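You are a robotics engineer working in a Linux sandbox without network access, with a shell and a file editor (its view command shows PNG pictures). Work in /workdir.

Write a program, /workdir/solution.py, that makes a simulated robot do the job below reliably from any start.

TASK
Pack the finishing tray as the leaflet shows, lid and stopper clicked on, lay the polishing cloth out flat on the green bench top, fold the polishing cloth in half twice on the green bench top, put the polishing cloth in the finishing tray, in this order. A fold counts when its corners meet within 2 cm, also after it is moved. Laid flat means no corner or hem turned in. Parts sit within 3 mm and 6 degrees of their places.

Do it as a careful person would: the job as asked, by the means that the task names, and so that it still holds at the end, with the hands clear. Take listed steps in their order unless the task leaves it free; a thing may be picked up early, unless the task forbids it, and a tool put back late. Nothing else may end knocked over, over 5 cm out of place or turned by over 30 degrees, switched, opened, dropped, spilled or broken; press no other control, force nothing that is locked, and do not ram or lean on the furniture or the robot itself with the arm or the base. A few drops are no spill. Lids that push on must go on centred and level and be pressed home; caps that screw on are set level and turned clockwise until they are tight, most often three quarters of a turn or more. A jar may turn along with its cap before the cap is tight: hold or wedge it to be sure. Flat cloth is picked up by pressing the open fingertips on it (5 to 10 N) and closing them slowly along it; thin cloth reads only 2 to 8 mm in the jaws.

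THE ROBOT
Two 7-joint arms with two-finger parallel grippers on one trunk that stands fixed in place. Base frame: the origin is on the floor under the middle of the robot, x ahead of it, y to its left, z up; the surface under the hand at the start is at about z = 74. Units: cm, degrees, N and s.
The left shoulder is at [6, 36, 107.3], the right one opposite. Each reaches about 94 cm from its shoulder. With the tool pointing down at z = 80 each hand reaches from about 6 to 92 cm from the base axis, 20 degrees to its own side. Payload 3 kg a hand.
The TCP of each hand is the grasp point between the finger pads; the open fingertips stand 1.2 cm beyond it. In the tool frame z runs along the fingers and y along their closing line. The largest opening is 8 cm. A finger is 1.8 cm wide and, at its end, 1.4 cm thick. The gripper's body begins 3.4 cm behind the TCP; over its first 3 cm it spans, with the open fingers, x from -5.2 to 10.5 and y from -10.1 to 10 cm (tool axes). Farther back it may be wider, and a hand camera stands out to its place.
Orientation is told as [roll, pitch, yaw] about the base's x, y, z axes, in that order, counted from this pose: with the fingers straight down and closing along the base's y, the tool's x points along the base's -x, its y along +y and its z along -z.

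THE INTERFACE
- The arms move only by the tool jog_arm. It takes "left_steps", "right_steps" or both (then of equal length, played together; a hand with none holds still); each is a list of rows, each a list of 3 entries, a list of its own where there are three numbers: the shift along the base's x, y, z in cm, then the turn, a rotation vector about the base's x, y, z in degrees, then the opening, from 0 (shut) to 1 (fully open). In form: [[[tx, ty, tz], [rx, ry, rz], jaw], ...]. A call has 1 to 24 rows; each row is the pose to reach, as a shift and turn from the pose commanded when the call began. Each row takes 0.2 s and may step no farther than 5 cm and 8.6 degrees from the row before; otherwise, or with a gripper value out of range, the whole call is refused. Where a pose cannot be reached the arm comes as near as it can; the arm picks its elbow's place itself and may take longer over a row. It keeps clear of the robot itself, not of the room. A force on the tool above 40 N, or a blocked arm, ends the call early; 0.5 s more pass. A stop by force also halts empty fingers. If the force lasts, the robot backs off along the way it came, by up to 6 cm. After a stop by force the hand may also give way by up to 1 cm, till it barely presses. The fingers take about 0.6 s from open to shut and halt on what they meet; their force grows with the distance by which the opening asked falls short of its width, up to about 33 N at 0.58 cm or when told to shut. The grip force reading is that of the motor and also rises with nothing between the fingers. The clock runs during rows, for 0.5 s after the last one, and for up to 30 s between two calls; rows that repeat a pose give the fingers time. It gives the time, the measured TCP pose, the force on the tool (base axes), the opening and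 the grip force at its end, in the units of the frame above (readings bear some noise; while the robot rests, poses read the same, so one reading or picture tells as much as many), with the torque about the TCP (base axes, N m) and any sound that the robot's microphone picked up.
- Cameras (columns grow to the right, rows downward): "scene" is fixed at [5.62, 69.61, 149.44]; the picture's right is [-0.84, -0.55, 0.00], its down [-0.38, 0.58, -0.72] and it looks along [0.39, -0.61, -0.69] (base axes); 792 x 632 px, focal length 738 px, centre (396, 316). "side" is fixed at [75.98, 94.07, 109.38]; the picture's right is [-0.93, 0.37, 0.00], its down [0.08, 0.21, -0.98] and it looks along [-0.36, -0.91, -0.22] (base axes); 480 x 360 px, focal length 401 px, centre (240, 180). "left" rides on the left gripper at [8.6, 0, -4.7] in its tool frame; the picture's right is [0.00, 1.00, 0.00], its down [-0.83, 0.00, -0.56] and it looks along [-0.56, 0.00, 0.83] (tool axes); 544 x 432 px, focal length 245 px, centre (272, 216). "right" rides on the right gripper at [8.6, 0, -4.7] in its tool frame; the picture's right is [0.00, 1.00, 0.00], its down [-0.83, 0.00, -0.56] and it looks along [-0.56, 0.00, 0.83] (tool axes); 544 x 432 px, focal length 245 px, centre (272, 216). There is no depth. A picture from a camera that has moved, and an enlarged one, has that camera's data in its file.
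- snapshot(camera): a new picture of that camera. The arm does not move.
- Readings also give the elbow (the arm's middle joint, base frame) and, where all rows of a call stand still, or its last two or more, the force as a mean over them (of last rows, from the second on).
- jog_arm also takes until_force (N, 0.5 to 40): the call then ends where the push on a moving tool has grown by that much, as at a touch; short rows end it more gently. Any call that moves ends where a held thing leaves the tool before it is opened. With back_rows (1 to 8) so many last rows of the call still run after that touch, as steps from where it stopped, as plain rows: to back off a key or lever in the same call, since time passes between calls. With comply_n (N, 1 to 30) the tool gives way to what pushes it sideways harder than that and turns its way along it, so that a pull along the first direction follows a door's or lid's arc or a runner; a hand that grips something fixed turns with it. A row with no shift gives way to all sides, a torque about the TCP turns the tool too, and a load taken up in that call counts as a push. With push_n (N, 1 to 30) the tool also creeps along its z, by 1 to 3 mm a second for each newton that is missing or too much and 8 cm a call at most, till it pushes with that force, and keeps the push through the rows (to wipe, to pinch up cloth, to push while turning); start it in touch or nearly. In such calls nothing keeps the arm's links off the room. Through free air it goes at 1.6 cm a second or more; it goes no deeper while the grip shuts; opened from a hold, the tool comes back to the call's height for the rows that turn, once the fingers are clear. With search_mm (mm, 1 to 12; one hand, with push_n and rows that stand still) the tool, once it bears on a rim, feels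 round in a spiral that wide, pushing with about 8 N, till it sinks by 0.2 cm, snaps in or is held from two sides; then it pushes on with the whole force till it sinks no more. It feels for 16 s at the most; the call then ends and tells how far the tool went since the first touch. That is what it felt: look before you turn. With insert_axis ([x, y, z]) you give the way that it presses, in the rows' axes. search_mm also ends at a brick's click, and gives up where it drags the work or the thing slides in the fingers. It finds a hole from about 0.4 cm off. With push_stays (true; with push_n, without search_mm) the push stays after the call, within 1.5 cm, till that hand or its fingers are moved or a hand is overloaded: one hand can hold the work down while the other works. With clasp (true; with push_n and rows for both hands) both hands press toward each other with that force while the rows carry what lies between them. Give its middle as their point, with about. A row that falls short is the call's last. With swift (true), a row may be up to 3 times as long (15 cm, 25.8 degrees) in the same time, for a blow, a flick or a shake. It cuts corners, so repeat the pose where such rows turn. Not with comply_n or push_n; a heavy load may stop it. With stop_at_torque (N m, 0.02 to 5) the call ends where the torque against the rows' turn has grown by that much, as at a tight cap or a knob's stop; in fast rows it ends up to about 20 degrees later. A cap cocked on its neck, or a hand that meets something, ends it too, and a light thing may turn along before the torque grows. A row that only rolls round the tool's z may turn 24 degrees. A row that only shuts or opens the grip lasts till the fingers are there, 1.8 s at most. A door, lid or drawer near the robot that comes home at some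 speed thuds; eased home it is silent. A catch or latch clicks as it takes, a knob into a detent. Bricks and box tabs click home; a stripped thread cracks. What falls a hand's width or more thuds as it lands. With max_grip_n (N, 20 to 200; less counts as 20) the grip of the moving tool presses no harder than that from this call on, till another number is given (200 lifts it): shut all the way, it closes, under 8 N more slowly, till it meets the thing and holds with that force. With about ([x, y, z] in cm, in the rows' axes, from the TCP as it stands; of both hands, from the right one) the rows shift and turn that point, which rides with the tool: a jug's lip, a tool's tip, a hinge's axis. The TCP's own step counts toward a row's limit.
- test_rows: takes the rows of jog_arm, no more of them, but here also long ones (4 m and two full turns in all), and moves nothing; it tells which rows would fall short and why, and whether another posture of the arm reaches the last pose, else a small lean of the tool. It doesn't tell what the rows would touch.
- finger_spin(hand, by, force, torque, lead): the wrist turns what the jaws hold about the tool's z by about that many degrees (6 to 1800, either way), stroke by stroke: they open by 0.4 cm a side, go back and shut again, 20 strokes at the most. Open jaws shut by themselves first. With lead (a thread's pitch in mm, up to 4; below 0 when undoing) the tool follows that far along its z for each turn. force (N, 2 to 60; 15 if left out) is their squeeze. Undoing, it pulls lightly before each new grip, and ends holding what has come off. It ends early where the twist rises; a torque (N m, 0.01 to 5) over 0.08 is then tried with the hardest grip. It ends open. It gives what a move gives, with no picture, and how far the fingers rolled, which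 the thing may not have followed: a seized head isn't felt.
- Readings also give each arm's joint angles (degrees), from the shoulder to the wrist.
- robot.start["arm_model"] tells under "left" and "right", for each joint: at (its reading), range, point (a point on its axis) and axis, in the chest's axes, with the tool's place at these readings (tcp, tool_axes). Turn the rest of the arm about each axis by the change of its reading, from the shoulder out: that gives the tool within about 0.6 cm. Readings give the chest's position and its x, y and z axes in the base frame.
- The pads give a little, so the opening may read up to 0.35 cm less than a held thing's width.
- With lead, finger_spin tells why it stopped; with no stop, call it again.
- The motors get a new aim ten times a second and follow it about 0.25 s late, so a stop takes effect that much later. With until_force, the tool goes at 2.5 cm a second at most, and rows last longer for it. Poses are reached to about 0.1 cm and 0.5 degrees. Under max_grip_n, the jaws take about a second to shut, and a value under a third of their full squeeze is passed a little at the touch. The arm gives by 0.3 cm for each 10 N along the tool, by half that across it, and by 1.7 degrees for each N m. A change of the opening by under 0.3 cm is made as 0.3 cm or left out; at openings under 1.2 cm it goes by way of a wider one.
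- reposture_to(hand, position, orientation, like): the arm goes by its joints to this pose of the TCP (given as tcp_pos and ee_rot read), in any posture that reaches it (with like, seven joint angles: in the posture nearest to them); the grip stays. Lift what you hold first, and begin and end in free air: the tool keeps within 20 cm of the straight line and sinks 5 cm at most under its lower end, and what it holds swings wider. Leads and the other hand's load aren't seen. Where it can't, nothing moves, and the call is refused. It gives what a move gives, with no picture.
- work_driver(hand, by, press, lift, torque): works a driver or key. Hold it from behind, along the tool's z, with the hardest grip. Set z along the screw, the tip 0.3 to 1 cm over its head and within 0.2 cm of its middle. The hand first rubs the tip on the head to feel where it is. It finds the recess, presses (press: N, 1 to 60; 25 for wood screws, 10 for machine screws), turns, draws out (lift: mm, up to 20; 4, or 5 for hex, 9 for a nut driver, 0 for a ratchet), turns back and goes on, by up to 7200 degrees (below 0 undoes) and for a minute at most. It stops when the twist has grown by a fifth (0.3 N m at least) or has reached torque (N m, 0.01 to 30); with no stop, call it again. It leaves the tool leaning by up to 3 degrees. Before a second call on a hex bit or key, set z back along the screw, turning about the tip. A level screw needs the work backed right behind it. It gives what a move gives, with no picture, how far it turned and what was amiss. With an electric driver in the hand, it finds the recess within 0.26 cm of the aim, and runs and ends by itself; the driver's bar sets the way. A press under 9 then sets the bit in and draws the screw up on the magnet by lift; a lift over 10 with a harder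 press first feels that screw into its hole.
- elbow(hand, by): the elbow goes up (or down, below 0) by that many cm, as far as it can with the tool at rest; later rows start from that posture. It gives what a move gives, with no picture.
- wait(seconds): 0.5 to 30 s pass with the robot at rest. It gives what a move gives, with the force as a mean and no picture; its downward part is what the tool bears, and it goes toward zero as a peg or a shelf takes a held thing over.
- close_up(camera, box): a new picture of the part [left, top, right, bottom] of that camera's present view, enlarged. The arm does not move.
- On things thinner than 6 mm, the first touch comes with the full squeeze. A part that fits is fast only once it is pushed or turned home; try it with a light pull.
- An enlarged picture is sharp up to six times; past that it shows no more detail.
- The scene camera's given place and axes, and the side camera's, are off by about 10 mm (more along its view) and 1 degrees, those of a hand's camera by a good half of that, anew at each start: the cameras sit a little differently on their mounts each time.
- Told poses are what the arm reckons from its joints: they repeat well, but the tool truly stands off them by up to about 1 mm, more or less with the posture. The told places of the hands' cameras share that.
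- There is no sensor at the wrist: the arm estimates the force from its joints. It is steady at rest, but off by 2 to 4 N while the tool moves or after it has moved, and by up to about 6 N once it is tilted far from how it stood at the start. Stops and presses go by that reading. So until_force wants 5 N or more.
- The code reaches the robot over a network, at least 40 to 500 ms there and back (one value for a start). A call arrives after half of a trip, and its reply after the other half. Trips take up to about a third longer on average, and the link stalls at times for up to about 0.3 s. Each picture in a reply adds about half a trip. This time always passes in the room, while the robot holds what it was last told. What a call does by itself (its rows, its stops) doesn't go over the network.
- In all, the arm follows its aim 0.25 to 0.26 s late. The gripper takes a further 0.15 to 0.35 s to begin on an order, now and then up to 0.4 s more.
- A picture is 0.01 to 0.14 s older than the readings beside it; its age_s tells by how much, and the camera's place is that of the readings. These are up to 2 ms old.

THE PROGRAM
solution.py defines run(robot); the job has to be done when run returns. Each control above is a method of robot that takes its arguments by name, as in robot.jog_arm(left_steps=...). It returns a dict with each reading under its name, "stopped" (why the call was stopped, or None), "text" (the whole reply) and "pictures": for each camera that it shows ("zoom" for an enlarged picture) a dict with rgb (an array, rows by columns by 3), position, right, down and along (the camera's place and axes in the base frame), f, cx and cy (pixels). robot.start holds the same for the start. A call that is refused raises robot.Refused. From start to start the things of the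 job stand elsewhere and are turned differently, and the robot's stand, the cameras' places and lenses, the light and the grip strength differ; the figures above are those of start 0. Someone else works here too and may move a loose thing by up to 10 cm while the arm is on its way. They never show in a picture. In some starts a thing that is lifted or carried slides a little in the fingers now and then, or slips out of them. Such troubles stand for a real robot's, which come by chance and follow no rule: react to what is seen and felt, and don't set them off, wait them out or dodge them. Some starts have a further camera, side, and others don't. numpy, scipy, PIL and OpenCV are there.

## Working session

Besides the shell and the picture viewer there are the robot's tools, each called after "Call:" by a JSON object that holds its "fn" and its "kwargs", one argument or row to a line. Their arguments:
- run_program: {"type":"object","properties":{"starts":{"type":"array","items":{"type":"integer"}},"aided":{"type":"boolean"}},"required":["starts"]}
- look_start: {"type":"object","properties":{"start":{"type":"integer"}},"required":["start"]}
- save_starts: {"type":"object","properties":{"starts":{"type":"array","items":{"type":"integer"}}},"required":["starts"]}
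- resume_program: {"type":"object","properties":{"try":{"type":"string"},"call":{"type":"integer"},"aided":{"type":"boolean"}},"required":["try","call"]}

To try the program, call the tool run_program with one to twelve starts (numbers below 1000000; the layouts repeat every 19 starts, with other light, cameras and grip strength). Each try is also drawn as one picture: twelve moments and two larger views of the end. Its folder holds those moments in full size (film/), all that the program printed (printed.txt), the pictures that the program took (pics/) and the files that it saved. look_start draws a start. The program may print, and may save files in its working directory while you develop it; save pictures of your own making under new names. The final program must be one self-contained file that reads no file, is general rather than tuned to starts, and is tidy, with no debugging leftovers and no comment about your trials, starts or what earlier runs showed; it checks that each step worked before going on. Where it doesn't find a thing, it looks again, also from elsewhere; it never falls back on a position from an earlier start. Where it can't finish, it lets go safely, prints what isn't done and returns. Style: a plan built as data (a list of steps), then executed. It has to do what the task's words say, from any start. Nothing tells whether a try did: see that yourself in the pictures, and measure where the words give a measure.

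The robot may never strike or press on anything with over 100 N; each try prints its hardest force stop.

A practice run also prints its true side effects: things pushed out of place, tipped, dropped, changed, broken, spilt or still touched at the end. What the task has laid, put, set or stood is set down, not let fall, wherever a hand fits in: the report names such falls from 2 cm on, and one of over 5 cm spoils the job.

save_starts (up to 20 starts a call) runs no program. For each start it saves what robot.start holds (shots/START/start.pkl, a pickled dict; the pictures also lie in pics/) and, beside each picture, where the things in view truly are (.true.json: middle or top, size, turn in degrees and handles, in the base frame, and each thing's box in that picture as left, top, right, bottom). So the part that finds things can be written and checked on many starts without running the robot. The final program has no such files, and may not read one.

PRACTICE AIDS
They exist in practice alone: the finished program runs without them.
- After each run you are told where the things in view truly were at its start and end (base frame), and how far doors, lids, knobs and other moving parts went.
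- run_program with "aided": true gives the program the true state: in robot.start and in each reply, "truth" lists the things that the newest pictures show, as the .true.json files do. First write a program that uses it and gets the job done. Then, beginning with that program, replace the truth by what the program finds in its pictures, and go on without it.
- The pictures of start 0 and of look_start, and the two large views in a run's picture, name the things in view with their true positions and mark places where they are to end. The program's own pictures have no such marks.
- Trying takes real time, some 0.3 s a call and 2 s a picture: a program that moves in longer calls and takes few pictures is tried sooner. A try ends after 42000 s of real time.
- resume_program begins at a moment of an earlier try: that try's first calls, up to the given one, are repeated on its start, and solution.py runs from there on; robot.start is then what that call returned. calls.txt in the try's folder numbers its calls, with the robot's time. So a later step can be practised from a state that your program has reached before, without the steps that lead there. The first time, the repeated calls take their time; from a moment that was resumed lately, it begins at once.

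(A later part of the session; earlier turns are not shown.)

```bash
cd /workdir && cat src/g_sheet* src/i_fold* src/j_plan*
```

```text
# ---------------------------------------------------------------- the cloth's shape

CLOTH_SIDE = 33.3
SPACING = 0.25
LOW = 0.65


def smoothed(image, sigma):
    return cv2.GaussianBlur(image, (0, 0), sigma)


def cloth_pixels(view):
    """Masks of the cloth, with its deep folds and sheen, and of all that is cloth or bench."""
    masks, brush = colours(view), np.ones((7, 7), np.uint8)
    cloth = masks["yellow"] | (cv2.morphologyEx(masks["yellow"].astype(np.uint8), cv2.MORPH_CLOSE, brush) > 0) & ~masks["green"]
    either = cv2.morphologyEx((cloth | masks["green"]).astype(np.uint8), cv2.MORPH_CLOSE, brush)
    return cloth.astype(np.float32), (cv2.erode(either, brush) * clear_of_fingers(view)).astype(np.float32)


def relief(views, usable, grid):
    """The height over the bench at which the views agree best on the mottle, for each cell."""
    greys = [np.log(view.rgb[..., :2].astype(np.float32).mean(-1) + 8) for view in views]
    heights, scores = np.arange(-0.5, 4.0, 0.1), []
    for height in heights:
        points, details = grid.points(BENCH_Z + height), []
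        for view, grey, mask in zip(views, greys, usable):
            layers = view.sample(np.dstack([grey * mask, mask]), points)
            fine, coarse = smoothed(layers, 1.0), smoothed(layers, 4.0)
            detail = (fine[..., 0] / (fine[..., 1] + 1e-4) - coarse[..., 0] / (coarse[..., 1] + 1e-4)) * layers[..., 1]
            details.append(detail / np.sqrt(smoothed(detail ** 2, 5.0) + 1e-5))
        scores.append(smoothed(sum(details) ** 2 - sum(detail ** 2 for detail in details), 5.0))
    return heights[np.argmax(scores, 0)]


def extent(points):
    """The shorter and the longer side of the smallest rectangle round these points."""
    return np.sort(cv2.minAreaRect(np.asarray(points, np.float32))[1])


@dataclass(eq=False)
class Anchor:
    """A point of the edge to lift the cloth by, and how much it looks like a corner and like a hem (0 to 1)."""
    point: np.ndarray
    inward: np.ndarray
    angle: float
    corner: float
    hem: float


class Outline:
    """The cloth's edge on the bench, anticlockwise from above, and its height, from several views."""

    def __init__(self, views, site):
        grid = Grid(site.bench[0] - 4, site.bench[1] + 4, 0.125)
        points = grid.points(BENCH_Z + 0.1)
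        cloth, usable = zip(*map(cloth_pixels, views))
        seen = np.array([view.sample(clear_of_fingers(view).astype(np.float32), points) > 0.99 for view in views])
        hits = np.array([view.sample(mask, points) > 0.5 for view, mask in zip(views, cloth)]) & seen
        common = ndimage.binary_opening((hits == seen).all(0) & seen.any(0), np.ones((3, 3)))
        common &= np.all((points[..., :2] > site.bench[0] - 2) & (points[..., :2] < site.bench[1] + 2), -1)
        labels, _ = ndimage.label(common)
        sizes = np.bincount(labels[site.open_bench(points) & common], minlength=1)
        if sizes.max() * grid.cell ** 2 < 60:
            raise Trouble("the cloth is not in sight")
        mask = ndimage.binary_fill_holes(labels == sizes.argmax())
        self.area = mask.sum() * grid.cell ** 2
        self.openness = self.area / CLOTH_SIDE ** 2
        self.centre = grid.world(np.argwhere(mask).mean(0))
        loop = max(cv2.findContours(mask.astype(np.uint8), cv2.RETR_EXTERNAL, cv2.CHAIN_APPROX_NONE)[0], key=len)
        loop = ndimage.gaussian_filter1d(grid.world(loop[:, 0, ::-1]), 1.5, 0, mode="wrap")
        loop = loop if cv2.contourArea(loop.astype(np.float32), True) > 0 else loop[::-1]
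        loop = np.vstack([loop, loop[:1]])
        run = np.r_[0, np.cumsum(np.linalg.norm(np.diff(loop, axis=0), axis=1))]
        self.edge = np.column_stack([np.interp(np.arange(0, run[-1], SPACING), run, loop[:, k]) for k in (0, 1)])

        self.grid = Grid(self.edge.min(0) - 5, self.edge.max(0) + 5, 0.15)
        cells = self.grid.points(BENCH_Z)
        depth = (ndimage.distance_transform_edt(mask) - ndimage.distance_transform_edt(~mask)) * grid.cell
        self.depths = ndimage.map_coordinates(depth, np.moveaxis(grid.cells(cells), -1, 0), order=1, mode="nearest")
        self.heights = relief(views, usable, self.grid)
        self.heights -= np.median(self.heights[(self.depths < -2.5) & site.open_bench(cells, 2.0)])
        inward = across(self.ahead(0.5) - self.ahead(-0.5))
        self.raised = np.maximum(self.height(self.edge + 0.2 * inward), self.height(self.edge + 1.2 * inward) - 0.2)
        self.raised[~site.open_bench(self.edge, -0.3)] = 2 * LOW

    def read(self, layer, xy):
        return ndimage.map_coordinates(layer, np.moveaxis(self.grid.cells(xy), -1, 0), order=1, mode="nearest")

    def height(self, xy):
        return self.read(self.heights, xy)

    def depth(self, xy):
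        """How far inside the edge these points lie."""
        return self.read(self.depths, xy)

    def ahead(self, cm):
        return np.roll(self.edge, -int(round(cm / SPACING)), 0)

    def angles(self, near=0.75, far=3.5):
        """The inner angle at each point of the edge, in degrees."""
        onward, back = self.ahead(far) - self.ahead(near), self.ahead(-far) - self.ahead(-near)
        return (bearing(back.T) - bearing(onward.T)) % 360

    def tips(self, widest):
        """Indices of the edge's convex points."""
        sharp = self.angles(0.0, 2.0)
        return np.flatnonzero((sharp == ndimage.minimum_filter1d(sharp, 21, mode="wrap")) & (sharp < widest))

    def corners(self):
        """Points that look like the cloth's own corners, as {index: likeness from 0 to 1}."""
        angles = self.angles()
        raised = ndimage.uniform_filter1d(self.raised, 25, mode="wrap")
        return {i: np.exp(-0.5 * ((angles[i] - 88) / 17) ** 2) / (1 + (raised[i] / LOW) ** 4) for i in self.tips(125.0)}

    def hems(self):
        """The first and last index of each straight stretch of the edge that lies flat, longest first."""
        count = len(self.edge)
        loop, lifted = np.vstack([self.edge] * 2), np.tile(self.raised > LOW, 2)
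        runs = []
        for first in np.flatnonzero(~lifted[:count]):
            points = loop[first:first + int(1.1 * CLOTH_SIDE / SPACING)] - loop[first]
            chords = points / (np.linalg.norm(points, axis=1, keepdims=True) + 1e-9)
            steps = np.arange(len(points))
            bow = np.abs(np.tril(across(chords) @ points.T)).max(1)
            share = np.cumsum(lifted[first + steps]) / (steps + 1)
            fits = (bow < 0.45 + 0.03 * steps * SPACING) & (share < 0.25) & ~lifted[first + steps]
            runs.append((first, first + steps[fits].max()))
        hems, taken = [], np.zeros(count, bool)
        for first, last in sorted(runs, key=lambda run: -np.linalg.norm(loop[run[1]] - loop[run[0]])):
            covered = np.arange(first, last) % count
            if len(covered) * SPACING > 6 and taken[covered].mean() < 0.3:
                taken[covered] = True
                hems.append((first, last % count))
        return hems

    def anchors(self):
        """The corners, the ends of the hems and the other tips of the edge."""
        corners, angles, found = self.corners(), self.angles(), []
        flat = ndimage.uniform_filter1d((self.raised < LOW).astype(float), 17, mode="wrap")
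        inward = across(self.ahead(3.0) - self.ahead(-3.0))
        likely = sorted((i for i in corners if corners[i] > 0.3), key=corners.get, reverse=True)
        for i in [*likely, *np.ravel(self.hems()), *self.tips(150.0)]:
            if all(np.linalg.norm(self.edge[i] - other.point) > 2.5 for other in found):
                found.append(Anchor(self.edge[i], unit(inward[i]), angles[i], corners.get(i, 0.0), min(2 * flat[i], 1.0)))
        return found

    def promise(self, first, second):
        """The share of the cloth that should lie open after it has been lifted by these two anchors."""
        span, both = np.linalg.norm(second.point - first.point), first.corner * second.corner
        gaps = np.linalg.norm(np.linspace(first.point, second.point, 20)[:, None] - self.edge, axis=-1)
        along_hem = np.mean((gaps.min(1) < 1.8) & (self.raised[gaps.argmin(1)] < LOW))
        along_edge = np.mean(gaps.min(1) < 1.8)
        by_chord = 0.22 + 0.006 * min(span, 36.0) + 0.05 * (first.hem + second.hem)
        if span > CLOTH_SIDE + 2:
            return by_chord - 0.02 * max(span - 38.0, 0.0)
        by_hem = 0.33 + 0.016 * span
        by_corners = 0.6 + 0.2 * along_edge * (span > CLOTH_SIDE - 5)
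        gain = max(min(1.25 * along_hem, 1.0) ** 2 * (by_hem - by_chord), both * (by_corners - by_chord))
        return by_chord + gain + 0.04 * (first.corner + second.corner)

    def quad(self):
        """The four points of the edge that enclose the most: near right, far right, far left, near left."""
        picks = [int(np.argmax(self.edge @ heading(a))) for a in (225, 315, 45, 135)]
        for k in list(range(4)) * 3:
            before, after = self.edge[picks[k - 1]], self.edge[picks[(k + 1) % 4]]
            picks[k] = int(np.argmax(self.edge @ across(before - after)))
        first = int(np.argmax((self.edge[picks] - self.centre) @ heading(225)))
        return self.edge[np.roll(picks, -first)]

    def rim(self, start, way):
        """Where the edge crosses the ray from this point inside."""
        offsets = self.edge - start
        return self.edge[np.argmin(np.abs(offsets @ across(way)) + 100 * (offsets @ way < 0))]

    def slack(self):
        """How far the worst of the four corners is from that of the taut square."""
        quad = self.quad()
        quad -= quad.mean(0)
        ideal = np.array([[-1, -1], [1, -1], [1, 1], [-1, 1]]) * CLOTH_SIDE / 2
        spin = np.degrees(np.arctan2(np.sum(across(ideal) * quad), np.sum(ideal * quad)))
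        return np.linalg.norm(quad - ideal @ turn(UP, spin)[:2, :2].T, axis=1).max()

    def lying_out(self):
        """For each point of the quad, whether it is one of the cloth's corners and rests on the bench."""
        angles, quad = self.angles(0.5, 2.5), self.quad()
        sharp = self.edge[[i for i in self.tips(125.0) if 55 < angles[i] < 108]]
        low = self.height(quad + 0.02 * (self.centre - quad)) < LOW + 0.1
        return low & [np.linalg.norm(sharp - corner, axis=1).min(initial=9) < 1.0 for corner in quad]

    def frame(self):
        """The corners of the smallest rectangle round the cloth, in the order of the quad."""
        box = cv2.boxPoints(cv2.minAreaRect(self.edge.astype(np.float32))).astype(float)
        return box[np.linalg.norm(self.quad()[:, None] - box, axis=-1).argmin(1)]

    def is_flat(self):
        return self.openness > 0.965 and self.slack() < 0.9


# ---------------------------------------------------------------- folding and stowing the cloth

HALF_HANG = CLOTH_SIDE / 2 - 2.0
DRAG = 27.0
SPINE_OPENING = 4.6
SPINE_DEPTH = 3.0


@dataclass(frozen=True, eq=False)
class Fold:
    """The corners between which the crease runs, the way it is carried, how it is pinched, and the size that results."""
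    sides: tuple
    way: np.ndarray
    opening: float
    force: float
    inset: float
    pitches: tuple
    size: tuple


FIRST_FOLD = Fold(([2, 3], [0, 1]), AHEAD[:2], 4.3, PINCH_FORCE, 1.3, (0, 15, 30), (16.4, 33.4))
SECOND_FOLD = Fold(([1, 2], [0, 3]), -LEFTWARD[:2], 5.6, 10.0, 0.9, (-15,), (16.3, 16.6))


def roomy_y(x, distance):
    """The y at which the right hand, at this x, is that far from its shoulder."""
    return SHOULDER["right"][1] + np.sqrt(max(distance ** 2 - (x - SHOULDER["right"][0]) ** 2, 0.0))


class Folder(ClothHands):
    """Folds the flat cloth along lifted creases and draws it into the tray."""

    def __init__(self, site):
        super().__init__(site)
        self.tolerance = 0.8

    def check_size(self, size, fold, allowance=0.0):
        """Corners that do not meet make the folded cloth larger by half their distance."""
        excess = size - fold.size
        log("size", size.round(2), "excess", excess.round(2))
        if excess.max() > self.tolerance + allowance or excess.min() < -1.2:
            self.tolerance = min(self.tolerance + 0.1, 1.1)
            raise Trouble("the cloth's corners do not meet")

    def straddle(self, hand, middle, line, fold):
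        """A pinch across the crease, where that meets the cloth's edge."""
        outward = SIDE[hand] * line
        spot = self.outline.rim(middle, outward) - fold.inset * outward
        options = [tool(bearing(-outward), pitch) for pitch in fold.pitches]
        axes = next((a for a in options if stretch(hand, fingertips_at(spot, a), a) > 29), options[-1])
        return Pinch(0.0, fingertips_at(spot, axes), axes, fold.opening)

    def landing(self, fold):
        """Where the crease is to come down, so that the hands have room for the step after."""
        if fold is FIRST_FOLD:
            return np.array([self.back - 13.2, max(roomy_y(self.back - 27, 48.0), self.site.tray.foot[1] + 34)])
        bay = self.site.tray.point(CLOTH_BAY)
        return np.array([bay[0], max(roomy_y(bay[0], 44.0), bay[1] + 26)])

    def fold(self, fold):
        """Pinch up a ridge along the middle, lift it, and lay both halves down behind it."""
        rig, quad = self.rig, self.outline.quad()
        ends = [quad[side].mean(0) for side in fold.sides]
        line, landing, pole = unit(ends[0] - ends[1]), self.landing(fold), at(across(fold.way), 0)
        pinches = {h: self.straddle(h, np.mean(ends, 0), line, fold) for h in HANDS}
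        if not self.pinch(pinches, fold.force):
            raise Trouble("the crease could not be pinched up")
        centre = np.mean([pinch.position for pinch in pinches.values()], 0)
        spin = turn(UP, wrap(bearing(fold.way) + 90 - bearing(line), 180))

        def path(*profile):
            legs = {h: [] for h in HANDS}
            for (h, pinch), (short, height, opening) in product(pinches.items(), profile):
                middle = np.maximum(landing - short * fold.way, [NEAREST_X, -np.inf])
                position = at(middle, pinch.position[2] + height) + spin @ at(pinch.position - centre, 0)
                axes = turn(pole, self.lean(h, position, spin @ pinch.axes, pole)) @ spin @ pinch.axes
                legs[h].append((position, axes, opening / FULL_OPEN))
            return legs

        lifted = path((DRAG, HALF_HANG + 2, 0))
        rig.follow({h: [(pinches[h].position + UP * (HALF_HANG - 2), None, None)] + lifted[h] for h in HANDS}, step=2.0)
        rig.call("wait", seconds=1.0)
        rel(rig, "hang")
        rig.follow(path((DRAG - 2, HALF_HANG + 0.5, 0), (DRAG - 12, HALF_HANG - 3.5, 0), (DRAG - 18, HALF_HANG / 2 - 1, 0),
                        (2, 1.2, 0), (0, 0.6, 0)), step=1.6)
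        rig.follow(path(*[(-opening / 2, 0.6, opening) for opening in (0.75, 1.5, 2.25, 3, 3, 3, 3)]))
        rig.follow(path((-1.5, 9, 3)), step=1.5)
        self.where = landing - 7 * fold.way
        tag("fold")
        self.check_size(extent(self.look().edge), fold)

    def in_tray(self):
        """Look down into the tray; points of the cloth in and round its bay."""
        site = self.site
        view, bay = site.view_tray(), site.tray.point(CLOTH_BAY, BAY_FLOOR + 0.8)
        grid = Grid(bay[:2] - 20, bay[:2] + 20, 0.125)
        points = grid.points(bay[2])
        cloth = (view.sample(cloth_pixels(view)[0], points) > 0.5) & (site.ground(points)[..., 2] < bay[2])
        keep(self.rig, view, bay, "tray %.2f" % tray.score)
        return grid.world(np.argwhere(largest(ndimage.binary_opening(cloth, np.ones((5, 5))))))

    def spine_pinch(self, pitch):
        """A pinch whose inner finger stays on the folded cloth while the outer one sweeps all its layers up."""
        corners = self.outline.quad()[:2]
        outward = across(unit(corners[0] - corners[1]))
        axes = turn(at(across(outward), 0), 3.0) @ tool(bearing(outward) + 90, pitch)
        spot = self.outline.rim(self.outline.centre - 0.7 * AHEAD[:2], outward) - (SPINE_DEPTH - SPINE_OPENING / 2) * outward
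        position = at(fingertips_at(spot, axes), BENCH_Z + 0.05 + finger_drop(axes, SPINE_OPENING))
        return Pinch(0.0, position, axes, SPINE_OPENING, drift=-0.465 * at(outward, 0))

    def stow(self):
        """Draw the folded cloth by its spine over the rim and into the tray's bay."""
        rig, site = self.rig, self.site
        self.in_tray()
        bay, inward = site.tray.point(CLOTH_BAY, BAY_FLOOR), -site.tray.axes[:, 1]
        profile = [bay + along * inward + UP * height for along, height in ((-16, 4.5), (-4, 4.0), (3, 2.5), (6, 0.8))]
        pitch = next((p for p in (0, 5, 10, 15) if all(stretch("right", point + UP * TIP, tool(0, p)) > NEAREST + 0.5
                                                       for point in profile)), 20)
        for _ in range(3):
            site.park("left")
            if self.pinch({"right": self.spine_pinch(pitch)}):
                break
            self.release(["right"])
            self.check_size(extent(self.look().edge), SECOND_FOLD)
        else:
            raise Trouble("the folded cloth could not be pinched up")
        axes = tool(site.tray.yaw, pitch)
        rel(rig, "swept")
        rig.follow({"right": [(point + UP * tip_height(axes), axes, None) for point in profile]}, step=1.5)
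        end = rig.pos("right")
        rig.follow({"right": [(end + inward * opening / 2, None, opening / FULL_OPEN) for opening in (1, 2, 3, 3, 3)]
                    + [(end + 1.5 * inward + UP * 6, None, None)]}, step=1.5)
        cloth = self.in_tray()
        if not len(cloth) or not site.in_bay(cloth, -0.5).all():
            raise Trouble("the cloth is not inside the tray's bay")
        self.check_size(extent(cloth), SECOND_FOLD, 0.8)

    def retrieve(self, cloth):
        """Pinch the cloth up out of the tray and set it down on the bench."""
        rig, site = self.rig, self.site
        spot = cloth[np.argmin(np.linalg.norm(cloth - cloth.mean(0), axis=1))]
        axes = tool(0, self.lean("right", at(spot, 86.0), tool()))
        if not self.pinch({"right": Pinch(0.0, fingertips_at(spot, axes) + UP * BAY_FLOOR, axes, SPINE_OPENING)}):
            raise Trouble("the cloth could not be taken out of the tray")
        high, low = at(self.middle + [8, -14], HANG_Z), at(self.middle + [0, 8], BENCH_Z + 4)
        rig.follow({"right": [(at([high[0], spot[1] + 6], 100), tool(), None), (high, None, None), (low, None, None)]}, step=2.5)
        self.release(["right"])
        self.where = self.middle

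    def lay_flat(self):
        """Spread the cloth on the bench, wherever an earlier step has left it."""
        if self.outline is not None:
            cloth = self.in_tray()
            cloth = cloth[self.site.in_bay(cloth, 5.5)]
            if len(cloth) > 500:
                self.retrieve(cloth)
        self.spread()

    def let_go(self):
        """After a failed step, lower what the hands still hold of the cloth, and open them."""
        rig, hands = self.rig, [h for h in HANDS if self.holds(h)]
        if hands:
            rig.follow({h: [(np.minimum(rig.pos(h), self.site.ground(rig.pos(h)) + UP * 5), None, None)] for h in hands},
                       step=1.0, until_force=10.0)
            self.release(hands)
        self.site.lift_hands()


# ---------------------------------------------------------------- the plan

@dataclass
class Step:
    """An action that checks its own result, how to let go after it fails, and how many steps back the plan then resumes."""
    goal: str
    action: Callable
    let_go: Callable
    tries: int
    back: int = 0


def make_plan(site):
    packer, folder = Packer(site), Folder(site)
    return [
        Step("find the things on the bench", site.survey, site.lift_hands, 3),
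        *[Step(f"pack the {part.name}", partial(packer.pack, part), packer.put_aside, 6) for part in PARTS],
        Step("lay the cloth out flat", folder.lay_flat, folder.let_go, 4),
        Step("fold the cloth in half", partial(folder.fold, FIRST_FOLD), folder.let_go, 6, back=1),
        Step("fold the cloth in half again", partial(folder.fold, SECOND_FOLD), folder.let_go, 6, back=2),
        Step("put the cloth in the tray", folder.stow, folder.let_go, 4, back=3),
    ]


def attempt(robot, goal, action):
    """Carry the action out; whether it worked."""
    try:
        action()
    except (Trouble, robot.Refused) as trouble:
        print(f"Could not {goal}: {trouble}")
        log("TROUBLE", goal, trouble)
        return False
    log("DONE", goal)
    return True


def execute(robot, plan):
    """Work through the plan; the steps that remain undone."""
    index = 0
    while index < len(plan):
        step = plan[index]
        if attempt(robot, step.goal, step.action):
            index += 1
            continue
        attempt(robot, "let go", step.let_go)
        step.tries -= 1
        if not step.tries:
            break
        index -= step.back
    return plan[index:]


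def run(robot):
    site = Workplace(Rig(robot))
    undone = execute(robot, make_plan(site))
    attempt(robot, "take the hands clear", site.lift_hands)
    print("Not done: " + ", ".join(step.goal for step in undone) if undone else "The job is done.")
```

```bash
cd /workdir && cat exp/e2.py; echo ------; cat exp/e4.py; echo -----; cat exp/f1.py; echo -----; cat exp/c1.py; cat build.sh; cat ed.py; cat show.sh
```

```text
def final(self, side, way, overlap=0.5, lean=0, high=0.5, over=0.0, slack=0.0, w=4.2, wide=1.5, out=3.0, back=0.0, drop=1.5, pull=None, tip=4.0):
    rig, o = self.rig, self.outline; q = o.quad()
    ends = {"right": (q[0], q[1]), "left": (q[2], q[3]), "near": (q[3], q[0]), "far": (q[1], q[2])}[side]
    inward = across(unit(ends[1] - ends[0]))
    if way > 0: ends = ends[::-1]
    line = unit(ends[0] - ends[1]); spin = wrap(90 - bearing(line)); pins = {}
    for h, c in zip(HANDS, ends):
        o_ = SIDE[h] * line
        spot = o.rim(c + inward * (overlap + w / 2) - 6 * o_, o_) - 1.0 * o_
        yaws = [y for y in (bearing(o_), bearing(-o_)) if -185 < SIDE[h] * (yaw_of(h, tool(y)) + spin) < 50]
        p = min(self.poses_at(h, spot, yaws, w), key=lambda p: p.cost); p.inside = overlap + w; pins[h] = p
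    if not self.pinch(pins): return self.release()
    lift = Lift(0, pins, spin, way); gap = self.hang(lift) + 0.5 - slack
    length = CLOTH_SIDE - overlap - w
    start, end = max(self.front - 4, NEAREST_X) if way > 0 else self.back - 1, self.middle[0] + way * (length - CLOTH_SIDE / 2 - 0.5 * drop - 1.5)
    sags = ((0, 6), (5, 10), (12, 15), (18, 18)) if way > 0 else ((0, -1), (3, 2), (10, 7), (18, 14.5))
    profile = [(start - way, HANG_Z - BENCH_Z - TIP, 0), *[(start + way * run, length - sag, lean / 2 * (run > 15)) for run, sag in sags],
               (end - 6 * way, drop + 4, lean), (end, drop, lean), (end - way * over * 0.7, drop * 0.7, lean), (end - way * over, drop * 0.4, lean), (end - way * over, high, lean)]
    paths = {h: [] for h in HANDS}
    for h, (x, height, ln) in product(HANDS, profile):
        upright = tool(yaw_of(h, rig.axes(h)))
        position = np.array([x, self.middle[1] + SIDE[h] * gap / 2, BENCH_Z + TIP + height])
        axes = turn(LEFTWARD, self.lean(h, position, upright, wish=-way * ln)) @ upright
        paths[h].append((position + UP * (finger_drop(axes, 0.3) - TIP), axes, None))
    rig.follow({h: paths[h][:1] for h in HANDS}, step=2.5); rig.call("wait", seconds=1.0)
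    rig.follow({h: paths[h][1:-3] for h in HANDS}, step=2.0)
    c = np.array([end, self.middle[1] + 6, 76]); zoom(rig, c, "above", "side", 9)
    rig.follow({h: paths[h][-3:] for h in HANDS}, step=0.7); zoom(rig, c, "down", "side", 9)
    self.where = self.middle
    if pull is not None:
        self.tare = {h: float(np.clip(rig.force(h)[2], -1.5, 1.5)) for h in HANDS}
        A = {h: turn(LEFTWARD, way * tip) @ tool(yaw_of(h, rig.axes(h))) for h in HANDS}
        rig.follow({h: [(at(rig.pos(h) + TIP * (rig.axes(h) - A[h])[:, 2], BENCH_Z + finger_drop(A[h], 0.2) + 0.15), A[h], None)] for h in HANDS}, step=0.3, swing=5.0)
        W = np.r_[0, 0, 0, 0, np.arange(0.6, 7.2, 0.6)]
        S = [(0, b) for b in W] + [(r, W[-1]) for r in np.linspace(0, pull, 9)]
        self.press({h: [(AHEAD * way * a + 0.02 * (k % 2) * LEFTWARD + UP * b / 2 * np.sin(np.radians(tip)), b) for k, (a, b) in enumerate(S)] for h in HANDS}, 4.5)
        zoom(rig, c, "pulled", "side", 9)
        return rig.follow({h: [(rig.pos(h) + UP * 8, None, None)] for h in HANDS}, step=1.5)
    P = {h: rig.pos(h) + UP * (finger_drop(rig.axes(h), wide) - finger_drop(rig.axes(h), 0.3)) - AHEAD * way * back for h in HANDS}; j = wide / 8
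    rig.follow({h: [(P[h], None, j), (None, None, j), (None, None, j), (P[h] + LEFTWARD * SIDE[h] * out, None, j), (P[h] + LEFTWARD * SIDE[h] * out - 6 * rig.axes(h)[:, 2], None, j)] for h in HANDS}, step=1.0)
    zoom(rig, c, "out", "side", 9)
    self.where = self.middle
def run(robot):
    rig, site, pk = resume(robot, open("/workdir/folder.txt").read().strip())
    ch = Folder(site); ch.where = ch.middle; ch.look()
    V = eval(open("/workdir/variants.txt").read()); v = V[variant() % len(V)]; log("variant", v)
    final(ch, **v); o = ch.look()
    if o.is_open() and not o.is_flat(): ch.smooth(); ch.look()
------
import dataclasses
def fold2(ch, **k):
    ch.press = lambda strokes, force: ch.rig.follow({h: [(ch.rig.pos(h) + shift, None, width / FULL_OPEN) for shift, width in stroke] for h, stroke in strokes.items()}, push_n=force)
    ch.fold(dataclasses.replace(SECOND_FOLD, **k))
def ear(ch, k, j, high=0.15):
    rig, o = ch.rig, ch.outline; q = o.quad()
    box = cv2.boxPoints(cv2.minAreaRect(o.edge.astype(np.float32))); c = box[np.argmin(np.linalg.norm(box - q[k], axis=1))]
    out = unit(c - box.mean(0)); zoom(rig, at(c, 75), "before", "scene", 7)
    h = "right" if c[1] < q[j][1] else "left"; g = OTHER[h]
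    hold = min(ch.poses_at(g, q[j] + 5 * unit(o.centre - q[j]), (0,), 0.0), key=lambda p: p.cost)
    sw = min(ch.poses_at(h, c, (0,), 0.0), key=lambda p: p.cost); sw.position = sw.position - at(8 * out, 0)
    ch.touch({g: hold, h: sw})
    rig.follow({g: [(None, None, None)] * 4}, push_n=4.0, push_stays=True)
    rig.follow({h: [(sw.position + UP * high, None, None), (sw.position + at(6.3 * out, high), None, None)]}, step=0.6)
    zoom(rig, at(c, 75), "swept", "scene", 7)
    ch.press({h: [(np.zeros(3), 0.0)] * 12}, 6.0)
    rig.follow({x: [(rig.pos(x) + UP * 6, None, None)] for x in HANDS}, step=1.5)
    ch.look(); zoom(rig, at(c, 75), "after", "scene", 7)
def ear2(ch, k, j, high=0.15, w=3.6, shut=1.6, tipin=1.0):
    rig, o = ch.rig, ch.outline; q = o.quad()
    box = cv2.boxPoints(cv2.minAreaRect(o.edge.astype(np.float32))); c = box[np.argmin(np.linalg.norm(box - q[k], axis=1))]
    out = unit(c - box.mean(0)); log("corner", c)
    h = "right" if c[1] < q[j][1] else "left"; g = OTHER[h]
    hold = min(ch.poses_at(g, q[j] + 5 * unit(o.centre - q[j]), (0,), 0.0), key=lambda p: p.cost)
    spot = c - (tipin + w / 2) * out
    P = ch.poses_at(h, spot, (bearing(out) + 90, bearing(out) - 90), w); log([(p.cost, p.axes[:, 2]) for p in P])
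    A = tool(bearing(out) + 90); log("clear", clearance(ch.site.obstacles(), fingertips_at(spot, A), A, w))
    sw = Pinch(0, fingertips_at(spot - 6 * out, A), A, w)
    ch.touch({g: hold, h: sw})
    rig.follow({g: [(None, None, None)] * 4}, push_n=4.0, push_stays=True)
    rig.follow({h: [(sw.position + UP * high, None, None), (sw.position + at(6 * out, high), None, None)]}, step=0.6)
    W = np.r_[[w] * 4, np.arange(w, shut, -0.4), shut, shut, np.arange(shut, w + 0.1, 0.4), w, w] if shut < w else [w] * 46
    ch.press({h: [(0.02 * (i % 2) * A[:, 0], x) for i, x in enumerate(W)]}, 6.0)
    rig.follow({x: [(rig.pos(x) + UP * 6, None, None)] for x in HANDS}, step=1.5)
    ch.look(); zoom(rig, at(c, 75), "after", "scene", 7)
def flap(ch, k, inward, run=8.0, depth=1.6):
    rig, o = ch.rig, ch.outline; q = o.quad(); inward = np.array(inward, float); h = "right"
    spot = q[k] + depth * inward + 2.5 * np.array([0, 1.0])
    p = min(ch.poses_at(h, spot, (0,), 0.0), key=lambda p: p.cost); zoom(rig, at(q[k], 75), "before", "scene", 10)
    ch.touch({h: p}); ch.press({h: [(at(s * inward, 0), 0.0) for s in np.r_[[0.0] * 4, np.linspace(0, run, 18)]]}, 4.0)
    rig.follow({h: [(rig.pos(h) + UP * 6, None, None)]}, step=1.5)
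    ch.look(); zoom(rig, at(q[k], 75), "after", "scene", 10)
def run(robot):
    V = eval(open("/workdir/variants.txt").read()); folder, fn, v = V[variant() % len(V)]; log("variant", fn, v)
    rig, site, pk = resume(robot, folder)
    ch = Folder(site); ch.where = ch.middle; ch.look()
    try: globals()[fn](ch, **v)
    except Trouble as e: log("TROUBLE", e)
-----
ROUNDS = 14
def run(robot):
    rig = Rig(robot); rig.last_truth = robot.start.get("truth", [])
    site = Workplace(rig); plan = make_plan(site)
    for s in plan[6:]: s.tries = 1
    try:
        left = execute(robot, plan[:6]); save_site(site); log("PACKED", not left, rig.n)
        if not left: left = execute(robot, plan[6:])
        site.lift_hands(); print("undone", [s.goal for s in left])
    except Exception as e:
        print(traceback.format_exc()[-600:]); log("FAILED", repr(e))
-----
ROUNDS = 10
def run(robot):
    rig, site, pk = resume(robot, open("/workdir/folder.txt").read().strip())
    plan = make_plan(site)
    for s in plan[6:]: s.tries = 1
    try:
        left = execute(robot, plan[6:])
        site.lift_hands(); print("undone", [s.goal for s in left])
    except Exception as e:
        print(traceback.format_exc()[-600:]); log("FAILED", repr(e))
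#!/bin/bash
# usage: build.sh [experiment file]   (no argument: the final program)
cd /workdir
if [ -n "$1" ]; then cat src/[a-y]_*.py exp/common.py "$1" > solution.py
else cat src/[a-y]_*.py | grep -vE '^ *(log|note|mark|rel|keep|in_hand|tag)\(' > solution.py; fi
python3 -m py_compile solution.py && wc -l solution.py
def sub(f,a,b,n=1):
    f=f if '/' in f else __import__('glob').glob('/workdir/src/%s*'%f)[0]
    s=open(f).read(); assert s.count(a)>=1,(f,a); assert n==0 or s.count(a)==1,('many',f,a); open(f,'w').write(s.replace(a,b))
def between(f,a,z,b):
    f=f if '/' in f else __import__('glob').glob('/workdir/src/%s*'%f)[0]
    s=open(f).read(); i=s.index(a); j=s.index(z,i+1) if z else len(s); open(f,'w').write(s[:i]+b+s[j:])
#!/bin/bash
# usage: show.sh N COLS WIDTH [regex] -> cloth lines and sheet of the newest N runs
cd /workdir; R=$(ls runs | tail -$1); for r in $R; do echo "== $r"; grep -E "${4:-CLOTH|^variant|^pinch|limit|FAILED|TROUBLE}" runs/$r/log.txt | cut -c1-190; done; python3 sheet.py $2 $3 $R
```

```bash
cd /workdir && cat src/a_head.py src/b_rig.py; cat exp/common.py
```

```text
"""Pack the finishing tray, then spread, fold and stow the polishing cloth.

Everything is found in the pictures of the two hand cameras. Lengths are in cm and angles in degrees, in the base frame.
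"""

from dataclasses import dataclass
from functools import partial
from itertools import combinations, product
from typing import Callable

import numpy as np
import cv2
from scipy import ndimage, optimize
from scipy.spatial.transform import Rotation

HANDS = ("left", "right")
SIDE = {"left": 1.0, "right": -1.0}
OTHER = {"left": "right", "right": "left"}
SHOULDER = {"left": np.array([6.0, 36.0, 107.3]), "right": np.array([6.0, -36.0, 107.3])}
BENCH_Z = 74.0
BENCH_TINT = np.array([0.82, 1.0, 0.87])
TIP = 1.2
FULL_OPEN = 8.0
TOOL_DOWN = np.diag([-1.0, 1.0, -1.0])
CAMERA_IN_TOOL = np.array([8.6, 0.0, -4.7])
CAMERA_AXES = np.array([[0.0, -0.827, -0.562], [1.0, 0.0, 0.0], [0.0, -0.562, 0.827]])
AHEAD, LEFTWARD, UP = np.eye(3)


class Trouble(Exception):
    """A step could not be carried out."""


def unit(v):
    v = np.asarray(v, float)
    return v / max(np.linalg.norm(v), 1e-9)


def at(xy, z):
    return np.array([xy[0], xy[1], z], float)


def heading(deg):
    return np.array([np.cos(np.radians(deg)), np.sin(np.radians(deg))])


def bearing(v):
    return np.degrees(np.arctan2(v[1], v[0]))


def across(v):
    """The level vector turned a quarter turn to the left."""
    return np.stack([-v[..., 1], v[..., 0]], -1)


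def wrap(deg, period=360.0):
    return (deg + period / 2) % period - period / 2


def turn(axis, deg):
    return Rotation.from_rotvec(unit(axis) * np.radians(deg)).as_matrix()


def angle_between(first, second):
    return np.degrees(Rotation.from_matrix(second @ first.T).magnitude())


def tool(yaw=0.0, pitch=0.0, roll=0.0):
    """Tool axes; a positive pitch swings the fingers toward the camera's side."""
    return Rotation.from_euler("xyz", [roll, pitch, yaw], degrees=True).as_matrix() @ TOOL_DOWN


def tip_height(axes):
    """How far the TCP stands above the fingers' lowest edge."""
    return TIP * abs(axes[2, 2]) + 0.9 * abs(axes[2, 0])


# ---------------------------------------------------------------- cameras

class View:
    """A picture together with the place and axes of the camera that took it."""

    def __init__(self, picture, correction=None, gain=None):
        self.rgb = np.clip(picture["rgb"] * (1.0 if gain is None else gain), 0, 255).astype(np.uint8)
        self.f = float(picture["f"])
        self.centre = np.array([picture["cx"], picture["cy"]], float) - 0.5
        self.told_pos = np.array(picture["position"], float)
        told = np.column_stack([picture["right"], picture["down"], picture["along"]])
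        self.told_axes = Rotation.from_matrix(told).as_matrix()
        self.correct(np.zeros(6) if correction is None else correction)

    def correct(self, correction):
        self.pos = self.told_pos + self.told_axes @ correction[:3]
        self.axes = self.told_axes @ Rotation.from_rotvec(np.radians(correction[3:6])).as_matrix()

    def project(self, points):
        local = (np.asarray(points, float) - self.pos) @ self.axes
        return self.centre + self.f * local[..., :2] / np.maximum(local[..., 2:], 1e-3)

    def rays(self, pixels):
        flat = (np.asarray(pixels, float) - self.centre) / self.f
        return np.concatenate([flat, np.ones(flat.shape[:-1] + (1,))], -1) @ self.axes.T

    def on_plane(self, pixels, z):
        rays = self.rays(pixels)
        return self.pos + rays * ((z - self.pos[2]) / np.minimum(rays[..., 2:], -1e-3))

    def sample(self, image, points, border=0):
        px = np.clip(self.project(points), -1e4, 1e4).astype(np.float32)
        flat = px.reshape(-1, px.shape[-2], 2)
        out = cv2.remap(image, flat[..., 0], flat[..., 1], cv2.INTER_LINEAR,
                        borderMode=cv2.BORDER_CONSTANT, borderValue=border)
        return out.reshape(px.shape[:-1] + image.shape[2:])


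class Grid:
    """A level raster over the bench: rows run along the base's x, columns along its y."""

    def __init__(self, low, high, cell):
        self.low, self.cell = np.array(low, float), cell
        self.shape = tuple(np.ceil((np.array(high) - self.low) / cell).astype(int) + 1)

    def points(self, z):
        return self.world(np.moveaxis(np.indices(self.shape), 0, -1), z)

    def world(self, cells, z=None):
        xy = self.low + self.cell * np.asarray(cells, float)
        return xy if z is None else np.concatenate([xy, np.full(xy.shape[:-1] + (1,), z)], -1)

    def cells(self, xy):
        return (np.asarray(xy, float)[..., :2] - self.low) / self.cell


# ---------------------------------------------------------------- arms

NEAREST, FARTHEST = 22.3, 69.0
LONGEST_ROW = 4.9


def stretch(hand, position, axes):
    """How far the wrist would stand from the shoulder."""
    arm = position - 20.7 * axes[:, 2] - SHOULDER[hand]
    along = arm @ axes[:, 2]
    return np.hypot(np.linalg.norm(arm - along * axes[:, 2]) - 8.8, along)


def yaw_of(hand, axes):
    """The tool's yaw, counted the way round that this hand's last joint can take."""
    return wrap(bearing(axes[:, 1]) - 90 + 50 * SIDE[hand]) - 50 * SIDE[hand]


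def twist(hand, position, axes):
    """The last joint's turn from the arm's plane; positive toward its nearer stop."""
    return SIDE[hand] * (yaw_of(hand, axes) - bearing(position - SHOULDER[hand]))


def between(hand, first, last, share):
    """Tool axes on the way from first to last, turning the way round that the last joint can take."""
    yaws = yaw_of(hand, first), yaw_of(hand, last)
    leans = turn(UP, -yaws[0]) @ first, turn(UP, -yaws[1]) @ last
    change = Rotation.from_matrix(leans[1] @ leans[0].T).as_rotvec()
    return turn(UP, yaws[0] + share * (yaws[1] - yaws[0])) @ Rotation.from_rotvec(share * change).as_matrix() @ leans[0]


def reachable(hand, position, axes):
    """Whether the hand can take this pose and rise straight up from it."""
    nearest = min(stretch(hand, position + UP * rise, axes) for rise in (0, 6, 12, 18))
    return (nearest > NEAREST + 0.5 and stretch(hand, position, axes) < FARTHEST
            and -185 < twist(hand, position, axes) < 108)


def keep_off(hand, position, axes):
    """The position, moved away from the shoulder if the elbow could not fold that far."""
    while stretch(hand, position, axes) < NEAREST:
        position = position + 0.2 * unit(at(position - 20.7 * axes[:, 2] - SHOULDER[hand], 0))
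    return position


class Rig:
    """The two arms and their cameras, driven by poses in the base frame."""

    def __init__(self, robot):
        self.robot = robot
        self.state = dict(robot.start)
        self.jaw = {h: min(1.0, self.width(h) / FULL_OPEN) for h in HANDS}
        pictures = robot.start["pictures"] or {h: robot.snapshot(camera=h)["pictures"][h] for h in HANDS}
        self.lens = {h: (pictures[h]["f"], np.array([pictures[h]["cx"], pictures[h]["cy"]])) for h in HANDS}
        self.correction = {}
        self.gain = {}
        self.heard = ""

    def call(self, name, **arguments):
        reply = getattr(self.robot, name)(**arguments)
        if "left_tcp_pos" in reply:
            self.state = reply
        self.heard += str(reply.get("heard") or "")
        return reply

    def pos(self, hand):
        return np.array(self.state[hand + "_tcp_pos"], float)

    def axes(self, hand):
        roll, pitch, yaw = self.state[hand + "_ee_rot"]
        return tool(yaw, pitch, roll)

    def width(self, hand):
        return self.state[hand + "_grip_width"]

    def force(self, hand):
        return np.array(self.state[hand + "_wrist_force"], float)

    def rows(self, paths, step, swing):
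        """Rows for {hand: [(position, axes, opening), ...]}; None keeps a part of the pose."""
        now = {h: (self.pos(h), self.axes(h), self.jaw[h]) for h in paths}
        origin = dict(now)
        rows = {h: [] for h in paths}
        for leg in zip(*paths.values()):
            goal = {h: tuple(old if new is None else new for old, new in zip(now[h], pose))
                    for h, pose in zip(paths, leg)}
            spin = {h: Rotation.from_matrix(goal[h][1] @ now[h][1].T).as_rotvec() for h in paths}
            count = max(max(np.linalg.norm(goal[h][0] - now[h][0]) / step,
                            np.degrees(np.linalg.norm(spin[h])) / swing) for h in paths)
            count = max(1, int(np.ceil(count - 1e-6)))
            for h in paths:
                for share in np.arange(1, count + 1) / count:
                    axes = Rotation.from_rotvec(share * spin[h]).as_matrix() @ now[h][1]
                    before = (rows[h] or [origin[h]])[-1][0]
                    shift = keep_off(h, now[h][0] + share * (goal[h][0] - now[h][0]), axes) - before
                    rows[h].append((before + unit(shift) * min(np.linalg.norm(shift), LONGEST_ROW), axes,
                                    now[h][2] + share * (goal[h][2] - now[h][2])))
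            now = goal
        return origin, rows

    def follow(self, paths, step=4.0, swing=8.0, **options):
        """Move the hands together through their waypoints; ends early where a call is stopped."""
        origin, rows = self.rows(paths, step, swing)
        total = len(next(iter(rows.values())))
        size = int(np.ceil(total / np.ceil(total / 24)))
        for first in range(0, total, size):
            steps = {}
            for h in paths:
                chunk = rows[h][first:first + size]
                steps[h + "_steps"] = [
                    [(p - origin[h][0]).tolist(),
                     Rotation.from_matrix(axes @ origin[h][1].T).as_rotvec(degrees=True).tolist(),
                     float(np.clip(jaw, 0, 1))] for p, axes, jaw in chunk]
                origin[h] = chunk[-1]
                self.jaw[h] = chunk[-1][2]
            reply = self.call("jog_arm", **steps, **options)
            if reply["stopped"]:
                break
        return reply

    def move(self, hand, position=None, axes=None, jaw=None, **options):
        return self.follow({hand: [(position, axes, jaw)]}, **options)

    def raise_elbows(self):
        """Bring back an elbow that has swung in toward the other arm."""
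        for h in HANDS:
            wrist = self.pos(h) - 20.7 * self.axes(h)[:, 2] - SHOULDER[h]
            if SIDE[h] * (self.state[h + "_elbow"] - SHOULDER[h])[:2] @ across(unit(wrist[:2])) < -6:
                self.call("elbow", hand=h, by=20)

    def look(self, camera):
        picture = self.call("snapshot", camera=camera)["pictures"][camera]
        return View(picture, self.correction.get(camera), self.gain.get(camera))

    def close_look(self, hand, point, radius):
        """An enlarged picture, from the hand's camera, of what lies round this point."""
        local = ((point - self.pos(hand)) @ self.axes(hand) - CAMERA_IN_TOOL) @ CAMERA_AXES
        focal, centre = self.lens[hand]
        half = min(focal * radius / local[2] / centre[1], 1.0) * centre
        middle = np.clip(centre + focal * local[:2] / local[2], half, 2 * centre - half)
        box = [int(round(edge)) for edge in (*(middle - half), *(middle + half))]
        picture = self.call("close_up", camera=hand, box=box)["pictures"]["zoom"]
        return View(picture, self.correction.get(hand), self.gain.get(hand))


import pickle, time, os, traceback
np.set_printoptions(precision=2, suppress=True, linewidth=200)
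def truth(rig, name):
    for t in getattr(rig, "last_truth", [])[::-1]:
        if t["name"] == name and "centre" in t: return {k: v for k, v in t.items() if k not in ("name", "box", "size", "corners")}
_call = Rig.call
def _logged(self, name, **a):
    t0 = time.time()
    r = _call(self, name, **a)
    self.n = getattr(self, "n", 0) + 1
    if "truth" in r:
        old = getattr(self, "last_truth", list(self.robot.start.get("truth", [])))
        self.last_truth = list({(t["name"], "top" in t): t for t in old + r["truth"]}.values())
    if name not in ("snapshot", "close_up", "test_rows"):
        hs = [h for h in HANDS if h + "_steps" in a or a.get("hand") == h] or HANDS
        extra = {k[:25]: v for k, v in r.items() if not k.startswith(("left", "right", "chest", "stop")) and k not in ("text", "truth", "pictures", "time_s")}
        log("#%d %s t=%.0f (%.0fs)" % (self.n, name.replace("jog_arm", ""), r.get("time_s", 0), time.time() - t0),
              *["%s %s %s w%.2f F%s e%.0f" % (h[0], r[h + "_tcp_pos"], [round(v) for v in r[h + "_ee_rot"]], r[h + "_grip_width"], r[h + "_wrist_force"], lean(self, h)) for h in hs],
              (r["stopped"] or "").replace("the force on the tool changed by as much as", "TOUCH")[:75], extra or "")
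    return r
Rig.call = _logged
def lean(rig, h):
    wrist = rig.pos(h) - 20.7 * rig.axes(h)[:, 2] - SHOULDER[h]
    return SIDE[h] * (np.array(rig.state[h + "_elbow"]) - SHOULDER[h])[:2] @ across(unit(wrist[:2]))
def dump(name, obj):
    pickle.dump(obj, open(name + ".pkl", "wb"))
def raw(view):
    return dict(rgb=view.rgb, f=view.f, cx=view.centre[0] + .5, cy=view.centre[1] + .5, position=view.told_pos,
                right=view.told_axes[:, 0], down=view.told_axes[:, 1], along=view.told_axes[:, 2])
_logf = open("log.txt", "a")
def log(*a):
    print(*a, file=_logf, flush=True)
def save_site(site):
    rig = site.rig
    dump("site", dict(corr=rig.correction, gain=rig.gain, bench=site.bench, leaflet=site.leaflet, tray=(site.tray.foot, site.tray.yaw), n=rig.n, lens=rig.lens, side="side" in rig.robot.start["pictures"]))
def resume(robot, folder, packed=PARTS):
    S = pickle.load(open("/workdir/runs/%s/site.pkl" % folder, "rb"))
    r = robot.wait(seconds=0.5)
    L = {h: (v["f"], v["centre"]) if isinstance(v, dict) else v for h, v in S["lens"].items()}
    r["pictures"] = {h: dict(f=L[h][0], cx=L[h][1][0], cy=L[h][1][1]) for h in HANDS}
    if S.get("side", True): r["pictures"]["side"] = None
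    robot.start = r
    rig = Rig(robot); rig.last_truth = r.get("truth", []); rig.n = 1
    for h in HANDS:
        if rig.width(h) < 1.5: rig.jaw[h] = 0.0
    rig.correction, rig.gain = S["corr"], S["gain"]
    site = Workplace(rig); site.bench, site.leaflet, site.tray = S["bench"], S["leaflet"], Place(*S["tray"])
    pk = Packer(site); pk.packed = list(packed)
    for p in packed: site.places[p] = pk.home(p)
    dump("site", S)
    return rig, site, pk
def shot(rig, im):
    rig.shots = getattr(rig, "shots", 0) + 1
    cv2.imwrite("shot_%02d.png" % rig.shots, im[:, :, ::-1])
def picture(view, o, t, tag):
    g = Grid(o.centre - 26, o.centre + 26, 0.1); im = view.sample(view.rgb, g.points(74.1)).copy()
    P = lambda p: tuple(int(v) for v in g.cells(p)[::-1])
    for p, r in zip(o.edge, o.raised): cv2.circle(im, P(p), 1, (0, 255, 255) if r < LOW else (255, 0, 255), -1)
    for an in o.anchors(): cv2.circle(im, P(an.point - 0.8 * an.inward), int(3 + 4 * an.corner), (0, 255, 0) if an.hem > .5 else (255, 255, 255), -1)
    if t:
        for k, p in enumerate(t["own_corners"]):
            cv2.circle(im, P(np.array(p)), 7, (255, 0, 0), 2 if p[2] < 74.4 else -1)
        tag += " %.2f" % t["lies_open"]
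    cv2.putText(im, tag + " A%.2f" % o.openness, (5, 26), 0, 0.9, (255, 255, 255), 2)
    return im
def draw(rig, view, o, tag):
    shot(rig, picture(view, o, truth(rig, "polishing cloth"), tag)); rig.marked = rig.shots
def cloth_line(rig, tag):
    t = truth(rig, "polishing cloth")
    if t is None: return log("CLOTH #%d" % rig.n, tag)
    C = np.array(t["own_corners"]); D = sorted(np.linalg.norm(a - b) for i, a in enumerate(C) for b in C[:i])
    log("CLOTH #%d" % rig.n, tag, " ".join("%.1f,%.1f,%.1f" % (c[0], c[1], c[2] - 74) for c in C), "| pairs %.1f %.1f" % tuple(D[:2]) if D[-1] > 15 else "| spread %.1f" % D[-1], "top %.1f open %.2f" % (t["top_z"] - 74, t["lies_open"]))
_tag = [""]
def tag(t): _tag[0] = t; log("move", t)
def note(rig, views, o):
    tag = _tag[0]; _tag[0] = ""
    rig.looks = getattr(rig, "looks", 0) + 1
    q = o.quad(); cloth_line(rig, "look%d %s A%.2f slack %.1f ext %s" % (rig.looks, tag, o.openness, o.slack(), extent(o.edge).round(1)))
    dump("look_%02d" % rig.looks, dict(views=[(raw(v), rig.correction[h]) for v, h in zip(views, HANDS * 2)], truth=truth(rig, "polishing cloth"), tag=tag))
    draw(rig, views[0], o, "%d %s" % (rig.looks, tag)); rig.last_o = o
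def mark(rig, poses):
    poses = {h: (p.position, p.axes) for h, p in poses.items()}
    log("poses", [(h, np.round(p, 1), round(yaw_of(h, a)), np.round(a[:, 2], 2)) for h, (p, a) in poses.items()])
    if not hasattr(rig, "last_o"): return
    f = "shot_%02d.png" % rig.marked; im = cv2.imread(f); g = Grid(rig.last_o.centre - 26, rig.last_o.centre + 26, 0.1)
    for p, a in poses.values():
        ends = [tuple(int(v) for v in g.cells(p + s * 2.3 * a[:, 1])[::-1]) for s in (1, -1)]
        cv2.line(im, *ends, (255, 0, 0), 4)
    cv2.imwrite(f, im)
def variant():
    f = "/workdir/variant.txt"; k = int(open(f).read()); open(f, "w").write(str(k + 1)); return k
def keep(rig, view, point, tag=""):
    g = Grid(point[:2] - 20.8, point[:2] + 20.8, 0.08); im = view.sample(view.rgb, g.points(point[2]))[:521, :521].copy(); t = truth(rig, "polishing cloth")
    for k, p in enumerate(t["own_corners"] if t else []):
        q = g.cells(np.array(p)); cv2.circle(im, (int(q[1]), int(q[0])), 6, (255, 0, 0), 2)
    cloth_line(rig, tag); rig.trays = getattr(rig, "trays", 0) + 1
    dump("tray_%02d" % rig.trays, dict(view=(raw(view), rig.correction["right"]), truth=t))
    cv2.putText(im, tag, (5, 28), 0, 0.9, (255, 255, 255), 2)
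    shot(rig, im)
def rel(rig, tag, cam=None, picture=False):
    if not getattr(rig, "last_truth", None): return
    view = rig.look(cam or ("side" if "side" in rig.robot.start["pictures"] else "scene"))
    cloth_line(rig, tag)
def in_hand(pk, tag):
    rig = pk.rig; h = pk.grasp.hand
    if not getattr(rig, "last_truth", None): return
    t = truth(rig, pk.part.name)
    mid = pk.offset + pk.attitude[:, 2] * pk.part.height / 2
    log("inhand", tag, pk.part.name, ((np.array(t["centre"]) - rig.pos(h)) @ rig.axes(h) - mid).round(2), "tilt", t["tilt"], "w", rig.width(h))
def pack_all(site, pk, parts=PARTS):
    for part in parts:
        for _ in range(4):
            try:
                pk.pack(part); break
            except Trouble as e:
                print(e); log("TROUBLE", e)
                try: pk.put_aside()
                except Trouble as e2: log("TROUBLE2", e2)
        else: return False
    return True
def zoom(rig, point, tag, cam="scene", half=18):
    v = rig.look(cam); c = v.project(point); r = half * v.f / np.linalg.norm(v.pos - point)
    box = [int(x) for x in (c[0] - r, c[1] - r * .8, c[0] + r, c[1] + r * .8)]
    im = rig.call("close_up", camera=cam, box=box)["pictures"]["zoom"]["rgb"]
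    im = cv2.resize(im, (521, 521), interpolation=cv2.INTER_AREA); cv2.putText(im, tag, (5, 28), 0, 0.9, (255, 255, 255), 2); shot(rig, im)
```

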